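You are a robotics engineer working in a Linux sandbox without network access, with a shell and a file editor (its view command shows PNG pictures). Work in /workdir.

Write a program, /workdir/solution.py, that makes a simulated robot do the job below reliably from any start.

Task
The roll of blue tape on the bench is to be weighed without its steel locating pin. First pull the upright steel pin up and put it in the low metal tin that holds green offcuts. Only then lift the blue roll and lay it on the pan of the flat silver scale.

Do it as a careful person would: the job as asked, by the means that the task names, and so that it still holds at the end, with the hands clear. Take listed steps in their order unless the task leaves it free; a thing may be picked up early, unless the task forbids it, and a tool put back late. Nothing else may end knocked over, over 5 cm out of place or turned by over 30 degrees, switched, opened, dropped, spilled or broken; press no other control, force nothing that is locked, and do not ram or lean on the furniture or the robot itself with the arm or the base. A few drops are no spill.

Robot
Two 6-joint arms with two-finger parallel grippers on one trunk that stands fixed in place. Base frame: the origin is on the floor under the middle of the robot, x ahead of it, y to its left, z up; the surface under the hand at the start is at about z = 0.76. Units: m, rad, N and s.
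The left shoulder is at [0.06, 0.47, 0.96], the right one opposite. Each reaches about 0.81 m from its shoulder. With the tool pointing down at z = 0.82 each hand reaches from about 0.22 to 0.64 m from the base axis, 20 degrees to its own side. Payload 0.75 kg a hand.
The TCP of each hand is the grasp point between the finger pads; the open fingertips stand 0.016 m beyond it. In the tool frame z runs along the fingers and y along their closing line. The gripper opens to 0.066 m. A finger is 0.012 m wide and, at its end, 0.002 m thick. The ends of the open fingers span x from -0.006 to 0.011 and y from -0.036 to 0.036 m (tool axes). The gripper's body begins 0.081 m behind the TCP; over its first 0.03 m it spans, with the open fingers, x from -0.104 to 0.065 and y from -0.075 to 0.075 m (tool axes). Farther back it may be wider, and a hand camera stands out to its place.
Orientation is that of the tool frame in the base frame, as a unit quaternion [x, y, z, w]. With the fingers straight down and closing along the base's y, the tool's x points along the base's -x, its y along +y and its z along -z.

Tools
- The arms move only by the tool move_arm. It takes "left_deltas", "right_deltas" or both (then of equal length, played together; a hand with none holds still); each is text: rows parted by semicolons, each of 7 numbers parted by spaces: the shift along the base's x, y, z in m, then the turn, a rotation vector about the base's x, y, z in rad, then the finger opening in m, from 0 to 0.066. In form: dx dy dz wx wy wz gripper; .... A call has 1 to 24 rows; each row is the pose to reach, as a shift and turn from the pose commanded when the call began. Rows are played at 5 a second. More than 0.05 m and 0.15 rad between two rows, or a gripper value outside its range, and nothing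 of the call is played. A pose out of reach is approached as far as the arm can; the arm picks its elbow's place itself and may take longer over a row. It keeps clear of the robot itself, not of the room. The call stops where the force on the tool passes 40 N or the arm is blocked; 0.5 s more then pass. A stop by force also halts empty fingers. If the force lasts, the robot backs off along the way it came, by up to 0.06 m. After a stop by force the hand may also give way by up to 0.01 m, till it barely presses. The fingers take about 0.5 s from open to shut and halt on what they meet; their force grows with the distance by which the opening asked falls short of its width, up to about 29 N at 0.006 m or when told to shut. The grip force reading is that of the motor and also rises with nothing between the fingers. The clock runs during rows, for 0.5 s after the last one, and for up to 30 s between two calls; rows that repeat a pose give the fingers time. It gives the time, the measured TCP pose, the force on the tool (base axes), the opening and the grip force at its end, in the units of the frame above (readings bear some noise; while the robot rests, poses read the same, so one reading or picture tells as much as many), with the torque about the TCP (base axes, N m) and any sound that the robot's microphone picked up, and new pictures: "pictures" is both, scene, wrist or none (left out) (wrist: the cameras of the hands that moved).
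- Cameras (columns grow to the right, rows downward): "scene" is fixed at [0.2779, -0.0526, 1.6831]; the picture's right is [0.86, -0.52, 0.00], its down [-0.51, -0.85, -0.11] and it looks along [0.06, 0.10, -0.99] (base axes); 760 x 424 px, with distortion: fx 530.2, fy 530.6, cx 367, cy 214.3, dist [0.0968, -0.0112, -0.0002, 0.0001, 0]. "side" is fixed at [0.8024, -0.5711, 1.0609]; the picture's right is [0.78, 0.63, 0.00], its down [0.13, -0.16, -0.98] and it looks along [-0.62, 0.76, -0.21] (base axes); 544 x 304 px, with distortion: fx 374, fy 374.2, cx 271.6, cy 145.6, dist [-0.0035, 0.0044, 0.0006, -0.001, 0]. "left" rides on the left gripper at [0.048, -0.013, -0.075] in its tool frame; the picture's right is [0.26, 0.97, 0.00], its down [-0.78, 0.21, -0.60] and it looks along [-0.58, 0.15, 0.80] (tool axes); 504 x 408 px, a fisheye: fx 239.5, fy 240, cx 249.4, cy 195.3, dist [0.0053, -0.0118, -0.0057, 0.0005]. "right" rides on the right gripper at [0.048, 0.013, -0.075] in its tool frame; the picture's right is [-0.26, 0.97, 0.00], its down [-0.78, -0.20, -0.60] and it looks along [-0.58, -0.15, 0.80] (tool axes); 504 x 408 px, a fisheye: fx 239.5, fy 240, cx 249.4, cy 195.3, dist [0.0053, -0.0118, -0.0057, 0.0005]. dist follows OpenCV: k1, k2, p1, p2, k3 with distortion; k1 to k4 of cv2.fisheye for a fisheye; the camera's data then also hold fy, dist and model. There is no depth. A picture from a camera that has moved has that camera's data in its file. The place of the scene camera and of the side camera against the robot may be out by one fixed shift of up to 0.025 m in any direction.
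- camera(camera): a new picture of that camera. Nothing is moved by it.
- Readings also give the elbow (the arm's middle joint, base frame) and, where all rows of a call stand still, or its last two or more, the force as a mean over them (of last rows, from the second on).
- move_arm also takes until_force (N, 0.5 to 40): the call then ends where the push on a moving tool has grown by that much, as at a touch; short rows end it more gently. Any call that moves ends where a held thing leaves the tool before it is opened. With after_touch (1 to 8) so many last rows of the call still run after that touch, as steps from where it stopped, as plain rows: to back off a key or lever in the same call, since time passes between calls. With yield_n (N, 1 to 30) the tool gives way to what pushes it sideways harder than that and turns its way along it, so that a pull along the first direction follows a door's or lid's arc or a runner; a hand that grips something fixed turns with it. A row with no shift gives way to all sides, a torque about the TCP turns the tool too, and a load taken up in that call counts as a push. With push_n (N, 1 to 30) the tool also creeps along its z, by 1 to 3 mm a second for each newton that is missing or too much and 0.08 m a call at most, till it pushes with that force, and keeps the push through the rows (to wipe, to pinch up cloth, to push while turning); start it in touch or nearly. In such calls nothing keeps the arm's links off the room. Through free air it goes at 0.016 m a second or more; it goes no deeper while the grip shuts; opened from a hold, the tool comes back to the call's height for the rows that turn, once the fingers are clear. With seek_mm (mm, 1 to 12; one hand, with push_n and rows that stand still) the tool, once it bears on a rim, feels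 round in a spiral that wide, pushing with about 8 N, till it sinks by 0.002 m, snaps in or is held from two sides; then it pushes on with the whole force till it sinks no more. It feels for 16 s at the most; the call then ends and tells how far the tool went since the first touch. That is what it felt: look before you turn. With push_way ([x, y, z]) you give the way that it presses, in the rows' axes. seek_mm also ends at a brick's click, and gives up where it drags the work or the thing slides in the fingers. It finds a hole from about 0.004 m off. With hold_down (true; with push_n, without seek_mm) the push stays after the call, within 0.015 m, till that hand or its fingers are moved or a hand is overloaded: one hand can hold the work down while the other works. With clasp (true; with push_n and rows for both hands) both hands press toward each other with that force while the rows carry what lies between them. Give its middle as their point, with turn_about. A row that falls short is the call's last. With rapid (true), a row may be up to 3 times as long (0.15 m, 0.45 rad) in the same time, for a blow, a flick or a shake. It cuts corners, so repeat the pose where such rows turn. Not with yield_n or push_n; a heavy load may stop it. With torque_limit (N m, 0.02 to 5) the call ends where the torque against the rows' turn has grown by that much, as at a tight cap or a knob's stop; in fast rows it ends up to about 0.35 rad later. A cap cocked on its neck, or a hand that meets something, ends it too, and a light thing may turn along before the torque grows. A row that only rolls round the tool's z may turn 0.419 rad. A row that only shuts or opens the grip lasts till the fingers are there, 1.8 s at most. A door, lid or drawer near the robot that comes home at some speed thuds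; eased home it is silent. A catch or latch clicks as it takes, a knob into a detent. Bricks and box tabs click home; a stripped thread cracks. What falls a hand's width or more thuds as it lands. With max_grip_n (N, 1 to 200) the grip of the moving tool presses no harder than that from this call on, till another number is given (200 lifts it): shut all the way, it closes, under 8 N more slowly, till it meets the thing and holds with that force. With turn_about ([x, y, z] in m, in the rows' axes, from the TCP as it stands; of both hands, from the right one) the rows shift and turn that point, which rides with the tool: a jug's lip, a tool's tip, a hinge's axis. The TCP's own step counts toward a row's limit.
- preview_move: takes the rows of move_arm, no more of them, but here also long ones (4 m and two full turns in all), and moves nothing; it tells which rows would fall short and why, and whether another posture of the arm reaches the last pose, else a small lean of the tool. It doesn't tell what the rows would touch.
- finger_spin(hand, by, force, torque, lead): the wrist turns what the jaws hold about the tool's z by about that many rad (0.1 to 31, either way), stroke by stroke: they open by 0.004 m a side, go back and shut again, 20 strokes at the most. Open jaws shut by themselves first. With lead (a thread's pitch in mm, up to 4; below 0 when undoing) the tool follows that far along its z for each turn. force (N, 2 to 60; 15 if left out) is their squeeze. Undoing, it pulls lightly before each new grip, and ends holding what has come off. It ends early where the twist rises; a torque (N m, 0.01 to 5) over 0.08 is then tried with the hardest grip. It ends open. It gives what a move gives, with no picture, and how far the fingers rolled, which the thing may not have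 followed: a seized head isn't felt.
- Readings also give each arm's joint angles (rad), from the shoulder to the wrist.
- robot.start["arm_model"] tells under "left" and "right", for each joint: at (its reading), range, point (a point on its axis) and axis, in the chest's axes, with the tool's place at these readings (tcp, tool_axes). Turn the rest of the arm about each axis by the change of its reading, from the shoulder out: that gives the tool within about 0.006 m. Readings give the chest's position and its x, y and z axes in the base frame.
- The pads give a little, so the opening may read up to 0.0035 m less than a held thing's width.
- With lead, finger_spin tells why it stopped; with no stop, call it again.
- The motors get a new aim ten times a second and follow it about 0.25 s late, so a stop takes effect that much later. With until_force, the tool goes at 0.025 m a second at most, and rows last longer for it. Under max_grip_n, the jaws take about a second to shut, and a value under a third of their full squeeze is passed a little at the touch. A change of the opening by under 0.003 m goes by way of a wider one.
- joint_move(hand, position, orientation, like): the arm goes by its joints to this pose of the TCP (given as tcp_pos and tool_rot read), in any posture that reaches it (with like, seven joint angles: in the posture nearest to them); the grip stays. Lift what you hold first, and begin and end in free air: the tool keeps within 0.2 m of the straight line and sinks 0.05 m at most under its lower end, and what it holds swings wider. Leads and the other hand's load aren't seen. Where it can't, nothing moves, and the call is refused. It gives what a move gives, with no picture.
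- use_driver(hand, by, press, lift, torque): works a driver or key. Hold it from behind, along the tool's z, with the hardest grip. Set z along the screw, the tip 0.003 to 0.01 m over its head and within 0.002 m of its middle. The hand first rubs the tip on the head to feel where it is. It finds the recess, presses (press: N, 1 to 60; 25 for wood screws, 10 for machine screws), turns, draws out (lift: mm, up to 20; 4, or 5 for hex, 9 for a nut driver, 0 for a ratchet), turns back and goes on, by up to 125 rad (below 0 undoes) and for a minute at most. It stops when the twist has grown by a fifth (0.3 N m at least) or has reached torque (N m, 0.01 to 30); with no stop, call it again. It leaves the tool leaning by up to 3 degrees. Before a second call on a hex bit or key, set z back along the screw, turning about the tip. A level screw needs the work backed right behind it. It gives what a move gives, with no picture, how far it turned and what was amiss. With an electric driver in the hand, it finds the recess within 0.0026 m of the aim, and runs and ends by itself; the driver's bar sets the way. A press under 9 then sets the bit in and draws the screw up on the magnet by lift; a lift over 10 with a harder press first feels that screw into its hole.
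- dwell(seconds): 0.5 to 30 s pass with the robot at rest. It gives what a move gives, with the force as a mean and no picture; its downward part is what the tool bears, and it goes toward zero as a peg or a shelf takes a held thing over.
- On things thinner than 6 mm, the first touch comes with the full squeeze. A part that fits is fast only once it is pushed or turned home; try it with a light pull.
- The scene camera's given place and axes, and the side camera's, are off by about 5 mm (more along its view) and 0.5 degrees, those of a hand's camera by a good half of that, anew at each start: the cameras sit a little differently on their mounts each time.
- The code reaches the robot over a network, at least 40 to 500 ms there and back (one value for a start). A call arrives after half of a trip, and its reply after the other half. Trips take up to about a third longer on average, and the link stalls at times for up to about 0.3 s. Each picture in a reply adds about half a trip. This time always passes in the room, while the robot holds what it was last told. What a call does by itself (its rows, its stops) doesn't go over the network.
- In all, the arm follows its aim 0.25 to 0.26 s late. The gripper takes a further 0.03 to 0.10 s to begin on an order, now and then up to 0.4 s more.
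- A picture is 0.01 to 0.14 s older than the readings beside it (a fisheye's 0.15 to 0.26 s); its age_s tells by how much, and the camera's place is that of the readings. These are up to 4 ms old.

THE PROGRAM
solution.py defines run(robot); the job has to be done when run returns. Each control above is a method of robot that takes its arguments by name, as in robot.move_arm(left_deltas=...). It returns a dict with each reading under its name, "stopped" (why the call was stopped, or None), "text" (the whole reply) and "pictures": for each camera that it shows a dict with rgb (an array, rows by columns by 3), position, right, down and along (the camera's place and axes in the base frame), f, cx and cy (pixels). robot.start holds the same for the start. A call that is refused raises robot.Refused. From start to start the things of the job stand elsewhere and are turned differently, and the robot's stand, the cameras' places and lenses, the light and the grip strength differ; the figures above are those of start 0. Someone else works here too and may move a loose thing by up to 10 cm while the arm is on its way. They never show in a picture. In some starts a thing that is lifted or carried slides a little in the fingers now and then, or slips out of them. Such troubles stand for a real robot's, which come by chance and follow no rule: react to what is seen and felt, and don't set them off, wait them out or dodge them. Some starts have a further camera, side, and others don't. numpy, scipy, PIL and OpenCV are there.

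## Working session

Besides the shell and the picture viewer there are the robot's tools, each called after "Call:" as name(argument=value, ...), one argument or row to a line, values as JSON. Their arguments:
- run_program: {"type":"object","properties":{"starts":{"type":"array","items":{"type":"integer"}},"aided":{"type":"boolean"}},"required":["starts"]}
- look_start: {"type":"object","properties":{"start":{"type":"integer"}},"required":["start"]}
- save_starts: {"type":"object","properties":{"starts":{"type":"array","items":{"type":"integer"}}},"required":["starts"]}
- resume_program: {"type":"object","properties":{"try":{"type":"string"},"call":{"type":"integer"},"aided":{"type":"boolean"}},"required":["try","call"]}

Start 0 reads:
time_s: 0.0
left_tcp_pos: [0.3665, 0.2016, 1.0174]
left_tool_rot: [0.001, 1.0, 0.004, -0.004]
left_force: [0.3, 0.8, 0.4]
left_torque: [0.03, 0.0, 0.02]
left_gripper_width: 0.0658
left_grasp_force: 0.0
left_joint angles: [0.719, 0.176, 0.0, 1.489, 0.0, 1.491, 0.716]
left_elbow: [0.1435, 0.3948, 1.2452]
right_tcp_pos: [0.3271, -0.1337, 0.9966]
right_tool_rot: [0.0, 1.0, -0.003, -0.005]
right_force: [-0.7, -0.4, -0.4]
right_torque: [0.01, -0.08, -0.01]
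right_gripper_width: 0.0661
right_grasp_force: 0.1
right_joint angles: [0.899, 0.258, 0.0, 1.44, 0.003, 1.454, 0.897]
right_elbow: [0.1456, -0.368, 1.2337]
chest position: [-0.0001, 0.0, 0.96]
chest axes: [[1.0, -0.0002, 0.0], [0.0002, 1.0, 0.0], [0.0, 0.0, 1.0]]
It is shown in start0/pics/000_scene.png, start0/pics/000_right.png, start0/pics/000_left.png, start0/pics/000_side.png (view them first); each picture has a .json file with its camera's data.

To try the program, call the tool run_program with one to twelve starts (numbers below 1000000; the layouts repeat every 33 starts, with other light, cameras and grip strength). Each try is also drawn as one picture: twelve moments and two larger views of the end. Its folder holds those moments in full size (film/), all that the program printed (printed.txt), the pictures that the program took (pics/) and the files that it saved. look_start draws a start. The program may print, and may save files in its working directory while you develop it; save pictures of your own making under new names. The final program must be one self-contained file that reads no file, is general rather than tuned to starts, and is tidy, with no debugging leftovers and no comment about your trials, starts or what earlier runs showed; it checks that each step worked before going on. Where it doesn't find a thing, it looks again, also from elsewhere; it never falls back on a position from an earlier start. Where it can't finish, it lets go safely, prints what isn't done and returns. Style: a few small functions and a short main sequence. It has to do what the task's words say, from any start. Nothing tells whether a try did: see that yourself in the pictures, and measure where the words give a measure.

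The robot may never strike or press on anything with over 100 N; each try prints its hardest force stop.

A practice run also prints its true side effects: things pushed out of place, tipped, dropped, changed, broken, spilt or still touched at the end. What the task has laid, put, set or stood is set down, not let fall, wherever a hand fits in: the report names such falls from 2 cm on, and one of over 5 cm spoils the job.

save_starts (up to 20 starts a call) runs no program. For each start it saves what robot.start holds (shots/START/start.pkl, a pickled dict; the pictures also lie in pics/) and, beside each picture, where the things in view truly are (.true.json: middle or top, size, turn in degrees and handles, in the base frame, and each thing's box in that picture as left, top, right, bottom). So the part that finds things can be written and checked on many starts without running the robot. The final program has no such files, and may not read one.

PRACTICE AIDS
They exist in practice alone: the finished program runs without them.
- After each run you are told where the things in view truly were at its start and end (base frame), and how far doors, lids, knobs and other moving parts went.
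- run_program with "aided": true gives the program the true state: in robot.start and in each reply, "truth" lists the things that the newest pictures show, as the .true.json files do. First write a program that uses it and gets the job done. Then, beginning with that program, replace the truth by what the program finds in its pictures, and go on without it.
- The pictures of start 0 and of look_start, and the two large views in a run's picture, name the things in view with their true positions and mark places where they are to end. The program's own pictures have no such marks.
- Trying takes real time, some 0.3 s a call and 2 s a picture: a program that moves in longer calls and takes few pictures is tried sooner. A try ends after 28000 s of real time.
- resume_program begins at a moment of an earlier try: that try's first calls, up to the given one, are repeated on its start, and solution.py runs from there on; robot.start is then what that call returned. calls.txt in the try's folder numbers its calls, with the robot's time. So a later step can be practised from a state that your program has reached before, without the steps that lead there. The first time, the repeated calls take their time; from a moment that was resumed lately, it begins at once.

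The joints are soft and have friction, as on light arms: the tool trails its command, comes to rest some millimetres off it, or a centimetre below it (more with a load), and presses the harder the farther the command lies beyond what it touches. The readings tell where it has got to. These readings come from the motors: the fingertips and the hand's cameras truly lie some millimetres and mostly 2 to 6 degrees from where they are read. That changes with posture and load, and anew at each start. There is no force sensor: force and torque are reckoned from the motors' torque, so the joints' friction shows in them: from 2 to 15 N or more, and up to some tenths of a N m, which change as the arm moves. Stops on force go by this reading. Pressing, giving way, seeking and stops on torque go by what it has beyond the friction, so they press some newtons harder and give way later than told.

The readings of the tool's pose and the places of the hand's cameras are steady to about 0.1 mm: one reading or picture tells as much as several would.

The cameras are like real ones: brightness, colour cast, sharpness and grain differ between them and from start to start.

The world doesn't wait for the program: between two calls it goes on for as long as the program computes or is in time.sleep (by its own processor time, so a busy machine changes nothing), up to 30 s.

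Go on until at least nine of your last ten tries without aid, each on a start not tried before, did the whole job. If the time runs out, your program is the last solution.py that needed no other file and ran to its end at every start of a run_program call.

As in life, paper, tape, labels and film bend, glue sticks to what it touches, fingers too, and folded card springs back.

```bash
cd /workdir; ls -laR . | head -60; cat start0/pics/*.json; nproc; python3 -V; pip list 2>/dev/null
```

```text
.:
total 16
drwxr-xr-x  4 agent agent 4096 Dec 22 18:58 .
drwxr-xr-x 22 root  root  4096 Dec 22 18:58 ..
drwxr-xr-x  2 agent agent 4096 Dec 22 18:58 pics
drwxr-xr-x  3 agent agent 4096 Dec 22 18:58 start0

./pics:
total 8
drwxr-xr-x 2 agent agent 4096 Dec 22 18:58 .
drwxr-xr-x 4 agent agent 4096 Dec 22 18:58 ..

./start0:
total 12
drwxr-xr-x 3 agent agent 4096 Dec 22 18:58 .
drwxr-xr-x 4 agent agent 4096 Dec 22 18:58 ..
drwxr-xr-x 2 agent agent 4096 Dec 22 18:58 pics

./start0/pics:
total 1180
drwxr-xr-x 2 agent agent   4096 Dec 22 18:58 .
drwxr-xr-x 3 agent agent   4096 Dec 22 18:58 ..
-rw-r--r-- 1 agent agent    273 Jan  1  1970 000_left.json
-rw-r--r-- 1 agent agent 257195 Jan  1  1970 000_left.png
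-rw-r--r-- 1 agent agent    277 Jan  1  1970 000_right.json
-rw-r--r-- 1 agent agent 271384 Jan  1  1970 000_right.png
-rw-r--r-- 1 agent agent    276 Jan  1  1970 000_scene.json
-rw-r--r-- 1 agent agent 419703 Jan  1  1970 000_scene.png
-rw-r--r-- 1 agent agent    274 Jan  1  1970 000_side.json
-rw-r--r-- 1 agent agent 229199 Jan  1  1970 000_side.png
{"position": [0.3202, 0.1887, 1.092], "right": [-0.253, 0.9674, 0.0108], "down": [0.7822, 0.1979, 0.5908], "along": [0.5694, 0.1579, -0.8068], "f": 239.5, "cx": 249.4, "cy": 195.3, "fy": 240.0, "dist": [0.0053, -0.0118, -0.0057, 0.0005], "model": "fisheye", "age_s": 0.254}{"position": [0.2799, -0.1205, 1.0721], "right": [0.2562, 0.9665, -0.009], "down": [0.7814, -0.2016, 0.5907], "along": [0.5691, -0.1583, -0.8069], "f": 239.5, "cx": 249.4, "cy": 195.3, "fy": 240.0, "dist": [0.0053, -0.0118, -0.0057, 0.0005], "model": "fisheye", "age_s": 0.203}{"position": [0.2779, -0.0526, 1.6831], "right": [0.8565, -0.5162, 0.0], "down": [-0.513, -0.851, -0.1125], "along": [0.0581, 0.0964, -0.9936], "f": 530.2, "cx": 367.0, "cy": 214.3, "fy": 530.6, "dist": [0.0968, -0.0112, -0.0002, 0.0001, 0], "model": "radial", "age_s": 0.097}{"position": [0.8024, -0.5711, 1.0609], "right": [0.777, 0.6294, 0.0], "down": [0.1303, -0.1609, -0.9783], "along": [-0.6158, 0.7602, -0.207], "f": 374.0, "cx": 271.6, "cy": 145.6, "fy": 374.2, "dist": [-0.0035, 0.0044, 0.0006, -0.001, 0], "model": "radial", "age_s": 0.091}2
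Python 3.13.15
```

View /workdir/start0/pics/000_scene.png

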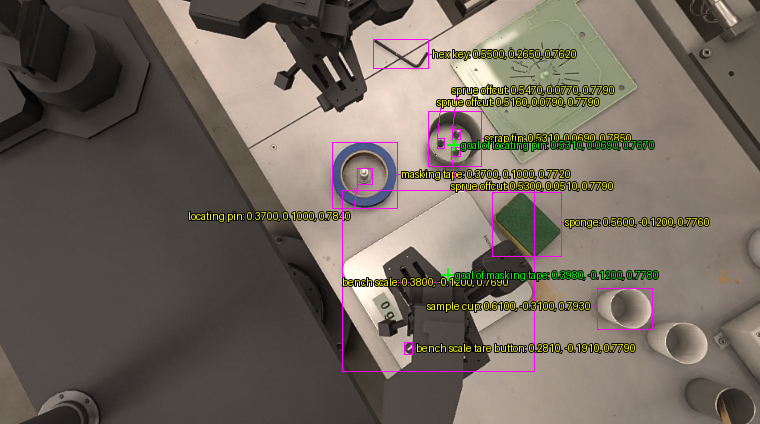

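View /workdir/start0/pics/000_right.png

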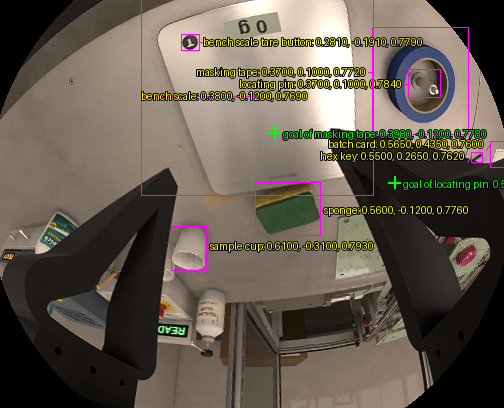

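View /workdir/start0/pics/000_left.png

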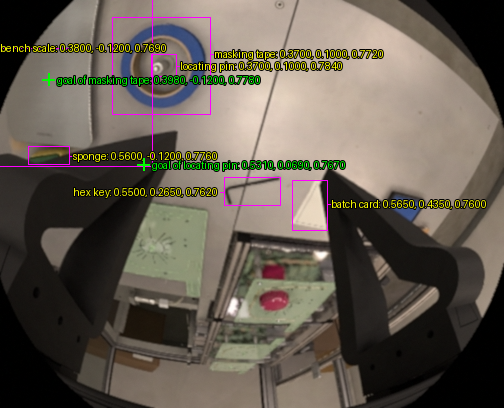

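View /workdir/start0/pics/000_side.png

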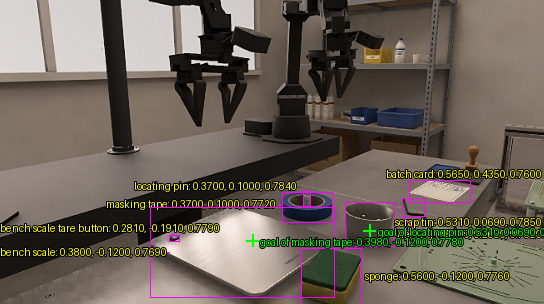

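Call:
save_starts(
  starts=[0,1,2,3,4,5,6,7,8,9,10,11,12,13,14,15,16,17,18,19],
)

```text
shots/0: start.pkl, pics/000_scene.true.json, pics/000_right.true.json, pics/000_left.true.json, pics/000_side.true.json
shots/1: start.pkl, pics/000_scene.true.json, pics/000_right.true.json, pics/000_left.true.json, pics/000_side.true.json
shots/2: start.pkl, pics/000_scene.true.json, pics/000_right.true.json, pics/000_left.true.json, pics/000_side.true.json
shots/3: start.pkl, pics/000_scene.true.json, pics/000_right.true.json, pics/000_left.true.json, pics/000_side.true.json
shots/4: start.pkl, pics/000_scene.true.json, pics/000_right.true.json, pics/000_left.true.json, pics/000_side.true.json
shots/5: start.pkl, pics/000_scene.true.json, pics/000_right.true.json, pics/000_left.true.json, pics/000_side.true.json
shots/6: start.pkl, pics/000_scene.true.json, pics/000_right.true.json, pics/000_left.true.json, pics/000_side.true.json
shots/7: start.pkl, pics/000_scene.true.json, pics/000_right.true.json, pics/000_left.true.json, pics/000_side.true.json
shots/8: start.pkl, pics/000_scene.true.json, pics/000_right.true.json, pics/000_left.true.json, pics/000_side.true.json
shots/9: start.pkl, pics/000_scene.true.json, pics/000_right.true.json, pics/000_left.true.json, pics/000_side.true.json
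shots/10: start.pkl, pics/000_scene.true.json, pics/000_right.true.json, pics/000_left.true.json, pics/000_side.true.json
shots/11: start.pkl, pics/000_scene.true.json, pics/000_right.true.json, pics/000_left.true.json, pics/000_side.true.json
shots/12: start.pkl, pics/000_scene.true.json, pics/000_right.true.json, pics/000_left.true.json, pics/000_side.true.json
shots/13: start.pkl, pics/000_scene.true.json, pics/000_right.true.json, pics/000_left.true.json, pics/000_side.true.json
shots/14: start.pkl, pics/000_scene.true.json, pics/000_right.true.json, pics/000_left.true.json, pics/000_side.true.json
shots/15: start.pkl, pics/000_scene.true.json, pics/000_right.true.json, pics/000_left.true.json, pics/000_side.true.json
shots/16: start.pkl, pics/000_scene.true.json, pics/000_right.true.json, pics/000_left.true.json, pics/000_side.true.json
shots/17: start.pkl, pics/000_scene.true.json, pics/000_right.true.json, pics/000_left.true.json, pics/000_side.true.json
shots/18: start.pkl, pics/000_scene.true.json, pics/000_right.true.json, pics/000_left.true.json, pics/000_side.true.json
shots/19: start.pkl, pics/000_scene.true.json, pics/000_right.true.json, pics/000_left.true.json, pics/000_side.true.json
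```

```bash
cd /workdir; ls shots shots/0 shots/0/pics; cat shots/0/pics/*scene.true.json; python3 -c "
import pickle
d=pickle.load(open('shots/0/start.pkl','rb'))
for k,v in d.items():
    if k!='pictures': print(k,v)
for k,v in d['pictures'].items(): print(k,{a:b for a,b in v.items() if a!='rgb'})
import cv2,scipy,numpy;print(cv2.__version__,scipy.__version__,numpy.__version__)
"
```

```text
shots:
0
1
10
11
12
13
14
15
16
17
18
19
2
3
4
5
6
7
8
9

shots/0:
pics
start.pkl

shots/0/pics:
000_left.json
000_left.png
000_left.true.json
000_right.json
000_right.png
000_right.true.json
000_scene.json
000_scene.png
000_scene.true.json
000_side.json
000_side.png
000_side.true.json
{"time_s": 0.0, "things": [{"name": "locating pin", "centre": [0.37, 0.1, 0.784], "size": [0.027, 0.027, 0.048], "yaw": -90.0, "tilt": 0, "foot_top_z": [0.76, 0.807], "box": [357, 168, 372, 184]}, {"name": "scrap tin", "centre": [0.531, 0.069, 0.785], "size": [0.09, 0.088, 0.05], "yaw": -93.0, "tilt": 0, "foot_top_z": [0.76, 0.81], "box": [428, 111, 481, 166]}, {"name": "masking tape", "centre": [0.37, 0.1, 0.772], "size": [0.112, 0.112, 0.025], "yaw": -90.0, "tilt": 0, "foot_top_z": [0.76, 0.785], "box": [332, 142, 397, 208]}, {"name": "bench scale pan", "top": [0.398, -0.12, 0.778], "size": [0.196, 0.18], "yaw": -90.0}, {"name": "bench scale", "centre": [0.38, -0.12, 0.769], "size": [0.22, 0.26, 0.018], "yaw": -90.0, "tilt": 0, "foot_top_z": [0.76, 0.778], "box": [342, 190, 534, 371]}, {"name": "bench scale tare button", "centre": [0.281, -0.191, 0.779], "handles": [[0.281, -0.191, 0.781]], "moves": "slides", "axis": [0.0, 0.0, -1.0], "now": -0.0, "shut_open": [0.0, 0.002], "box": [404, 342, 412, 354]}, {"name": "sprue offcut", "centre": [0.516, 0.079, 0.779], "size": [0.014, 0.014, 0.03], "yaw":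 -93.0, "tilt": 0, "foot_top_z": [0.764, 0.794], "box": [437, 138, 444, 148]}, {"name": "hex key", "centre": [0.55, 0.265, 0.762], "size": [0.095, 0.036, 0.005], "yaw": -65.0, "tilt": 0, "foot_top_z": [0.76, 0.765], "handles": [[0.532, 0.267, 0.762]], "box": [373, 39, 428, 68]}, {"name": "sponge", "centre": [0.56, -0.12, 0.776], "corners": [[0.599, -0.158, 0.763], [0.58, -0.07, 0.763], [0.521, -0.082, 0.763], [0.54, -0.17, 0.789]], "top_z": 0.792, "box": [492, 192, 561, 256]}, {"name": "sprue offcut", "centre": [0.547, 0.077, 0.779], "size": [0.014, 0.014, 0.03], "yaw": -93.0, "tilt": 0, "foot_top_z": [0.764, 0.794], "box": [452, 129, 460, 139]}, {"name": "sprue offcut", "centre": [0.53, 0.051, 0.779], "size": [0.014, 0.014, 0.03], "yaw": -93.0, "tilt": 0, "foot_top_z": [0.764, 0.794], "box": [451, 147, 460, 156]}, {"name": "sample cup", "centre": [0.61, -0.31, 0.793], "size": [0.062, 0.06, 0.065], "yaw": -90.0, "tilt": 0, "foot_top_z": [0.76, 0.825], "box": [597, 288, 652, 329]}, {"name": "batch card", "centre": [0.565, 0.435, 0.76], "corners": [[0.623, 0.505, 0.76], [0.518, 0.512, 0.76], [0.508, 0.365, 0.76], [0.612, 0.357, 0.76]], "top_z": 0.761, "own_corners": [[0.508, 0.365, 0.76], [0.612, 0.357, 0.76], [0.623, 0.505, 0.76], [0.518, 0.512, 0.76]], "lies_open": 1.0}]}stopped None
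text time_s: 0.0
left_tcp_pos: [0.3665, 0.2016, 1.0174]
left_tool_rot: [0.001, 1.0, 0.004, -0.004]
left_force: [0.3, 0.8, 0.4]
left_torque: [0.03, 0.0, 0.02]
left_gripper_width: 0.0658
left_grasp_force: 0.0
left_joint angles: [0.719, 0.176, 0.0, 1.489, 0.0, 1.491, 0.716]
left_elbow: [0.1435, 0.3948, 1.2452]
right_tcp_pos: [0.3271, -0.1337, 0.9966]
right_tool_rot: [0.0, 1.0, -0.003, -0.005]
right_force: [-0.7, -0.4, -0.4]
right_torque: [0.01, -0.08, -0.01]
right_gripper_width: 0.0661
right_grasp_force: 0.1
right_joint angles: [0.899, 0.258, 0.0, 1.44, 0.003, 1.454, 0.897]
right_elbow: [0.1456, -0.368, 1.2337]
chest position: [-0.0001, 0.0, 0.96]
chest axes: [[1.0, -0.0002, 0.0], [0.0002, 1.0, 0.0], [0.0, 0.0, 1.0]]
time_s 0.0
left_tcp_pos [0.3665, 0.2016, 1.0174]
left_tool_rot [0.001, 1.0, 0.004, -0.004]
left_force [0.3, 0.8, 0.4]
left_torque [0.03, 0.0, 0.02]
left_gripper_width 0.0658
left_grasp_force 0.0
left_joint angles [0.719, 0.176, 0.0, 1.489, 0.0, 1.491, 0.716]
left_elbow [0.1435, 0.3948, 1.2452]
right_tcp_pos [0.3271, -0.1337, 0.9966]
right_tool_rot [0.0, 1.0, -0.003, -0.005]
right_force [-0.7, -0.4, -0.4]
right_torque [0.01, -0.08, -0.01]
right_gripper_width 0.0661
right_grasp_force 0.1
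right_joint angles [0.899, 0.258, 0.0, 1.44, 0.003, 1.454, 0.897]
right_elbow [0.1456, -0.368, 1.2337]
chest position [-0.0001, 0.0, 0.96]
chest axes [[1.0, -0.0002, 0.0], [0.0002, 1.0, 0.0], [0.0, 0.0, 1.0]]
arm_model {'left': {'at': [0.71908, 0.17558, 0.0, 1.48824, 0.00035, 1.49034, 0.71593], 'range': [[-3.05433, 3.05433], [-1.81514, 1.22173], [0.0, 0.0], [0.03491, 3.10669], [-3.05433, 3.05433], [-1.8326, 2.19911], [-3.05433, 3.05433]], 'point': [[0.06, 0.47, -0.048], [0.06, 0.47, 0.0], [0.06, 0.47, 0.0], [0.1436, 0.3969, 0.285], [0.2934, 0.2657, 0.2664], [0.3683, 0.2001, 0.2571], [0.3673, 0.201, 0.1523]], 'axis': [[0.0, 0.0, -1.0], [0.6586, 0.7525, 0.0], [0.0, 0.0, 0.0], [0.6586, 0.7525, 0.0], [-0.7492, 0.6558, 0.093], [0.6586, 0.7525, -0.0003], [0.0097, -0.0081, 0.9999]], 'slides': [False, False, False, False, False, False, False], 'tcp': [0.3665, 0.2017, 0.0573], 'tool_axes': [[-1.0, 0.0021, 0.0089], [0.0022, 1.0, 0.0081], [-0.0089, 0.0081, -0.9999]]}, 'right': {'at': [0.89832, 0.25901, 0.0, 1.44007, 0.00332, 1.45403, 0.89623], 'range': [[-3.05433, 3.05433], [-1.81514, 1.22173], [0.0, 0.0], [0.03491, 3.10669], [-3.05433, 3.05433], [-1.8326, 2.19911], [-3.05433, 3.05433]], 'point': [[0.06, -0.47, -0.0481], [0.06, -0.47, 0.0], [0.06, -0.47, 0.0], [0.1437, -0.3649, 0.2747], [0.2673, -0.2097, 0.2492], [0.329, -0.1321, 0.2364], [0.328, -0.1328, 0.1316]], 'axis': [[0.0, 0.0, 1.0], [-0.7823, 0.6229, 0.0], [0.0, 0.0, 0.0], [-0.7823, 0.6229, 0.0], [0.6177, 0.7759, -0.1279], [-0.7821, 0.6232, 0.0033], [-0.0097, -0.007, -0.9999]], 'slides': [False, False, False, False, False, False, False], 'tcp': [0.3272, -0.1335, 0.0367], 'tool_axes': [[-1.0, -0.0009, 0.0089], [-0.001, 1.0, -0.0069], [-0.0089, -0.007, -0.9999]]}}
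scene {'position': array([ 0.2779, -0.0526,  1.6831]), 'right': array([ 0.8565, -0.5162,  0.    ]), 'down': array([-0.513 , -0.851 , -0.1125]), 'along': array([ 0.0581,  0.0964, -0.9936]), 'f': 530.2, 'cx': 367.0, 'cy': 214.3, 'fy': 530.6, 'dist': array([ 0.0968, -0.0112, -0.0002,  0.0001,  0.    ]), 'model': 'radial', 'age_s': 0.097}
right {'position': array([ 0.2799, -0.1205,  1.0721]), 'right': array([ 0.2562,  0.9665, -0.009 ]), 'down': array([ 0.7814, -0.2016,  0.5907]), 'along': array([ 0.5691, -0.1583, -0.8069]), 'f': 239.5, 'cx': 249.4, 'cy': 195.3, 'fy': 240.0, 'dist': array([ 0.0053, -0.0118, -0.0057,  0.0005]), 'model': 'fisheye', 'age_s': 0.203}
left {'position': array([0.3202, 0.1887, 1.092 ]), 'right': array([-0.253 ,  0.9674,  0.0108]), 'down': array([0.7822, 0.1979, 0.5908]), 'along': array([ 0.5694,  0.1579, -0.8068]), 'f': 239.5, 'cx': 249.4, 'cy': 195.3, 'fy': 240.0, 'dist': array([ 0.0053, -0.0118, -0.0057,  0.0005]), 'model': 'fisheye', 'age_s': 0.254}
side {'position': array([ 0.8024, -0.5711,  1.0609]), 'right': array([0.777 , 0.6294, 0.    ]), 'down': array([ 0.1303, -0.1609, -0.9783]), 'along': array([-0.6158,  0.7602, -0.207 ]), 'f': 374.0, 'cx': 271.6, 'cy': 145.6, 'fy': 374.2, 'dist': array([-0.0035,  0.0044,  0.0006, -0.001 ,  0.    ]), 'model': 'radial', 'age_s': 0.091}
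4.12.0 1.16.1 2.3.5
```

Call:
save_starts(
  starts=[20,21,22,23,24,25,26,27,28,29,30,31,32,33,34,35,36,37,38,39],
)

```text
shots/20: start.pkl, pics/000_scene.true.json, pics/000_right.true.json, pics/000_left.true.json, pics/000_side.true.json
shots/21: start.pkl, pics/000_scene.true.json, pics/000_right.true.json, pics/000_left.true.json, pics/000_side.true.json
shots/22: start.pkl, pics/000_scene.true.json, pics/000_right.true.json, pics/000_left.true.json, pics/000_side.true.json
shots/23: start.pkl, pics/000_scene.true.json, pics/000_right.true.json, pics/000_left.true.json, pics/000_side.true.json
shots/24: start.pkl, pics/000_scene.true.json, pics/000_right.true.json, pics/000_left.true.json, pics/000_side.true.json
shots/25: start.pkl, pics/000_scene.true.json, pics/000_right.true.json, pics/000_left.true.json, pics/000_side.true.json
shots/26: start.pkl, pics/000_scene.true.json, pics/000_right.true.json, pics/000_left.true.json, pics/000_side.true.json
shots/27: start.pkl, pics/000_scene.true.json, pics/000_right.true.json, pics/000_left.true.json, pics/000_side.true.json
shots/28: start.pkl, pics/000_scene.true.json, pics/000_right.true.json, pics/000_left.true.json, pics/000_side.true.json
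shots/29: start.pkl, pics/000_scene.true.json, pics/000_right.true.json, pics/000_left.true.json, pics/000_side.true.json
shots/30: start.pkl, pics/000_scene.true.json, pics/000_right.true.json, pics/000_left.true.json, pics/000_side.true.json
shots/31: start.pkl, pics/000_scene.true.json, pics/000_right.true.json, pics/000_left.true.json, pics/000_side.true.json
shots/32: start.pkl, pics/000_scene.true.json, pics/000_right.true.json, pics/000_left.true.json, pics/000_side.true.json
shots/33: start.pkl, pics/000_scene.true.json, pics/000_right.true.json, pics/000_left.true.json, pics/000_side.true.json
shots/34: start.pkl, pics/000_scene.true.json, pics/000_right.true.json, pics/000_left.true.json, pics/000_side.true.json
shots/35: start.pkl, pics/000_scene.true.json, pics/000_right.true.json, pics/000_left.true.json, pics/000_side.true.json
shots/36: start.pkl, pics/000_scene.true.json, pics/000_right.true.json, pics/000_left.true.json, pics/000_side.true.json
shots/37: start.pkl, pics/000_scene.true.json, pics/000_right.true.json, pics/000_left.true.json, pics/000_side.true.json
shots/38: start.pkl, pics/000_scene.true.json, pics/000_right.true.json, pics/000_left.true.json, pics/000_side.true.json
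shots/39: start.pkl, pics/000_scene.true.json, pics/000_right.true.json, pics/000_left.true.json, pics/000_side.true.json
```

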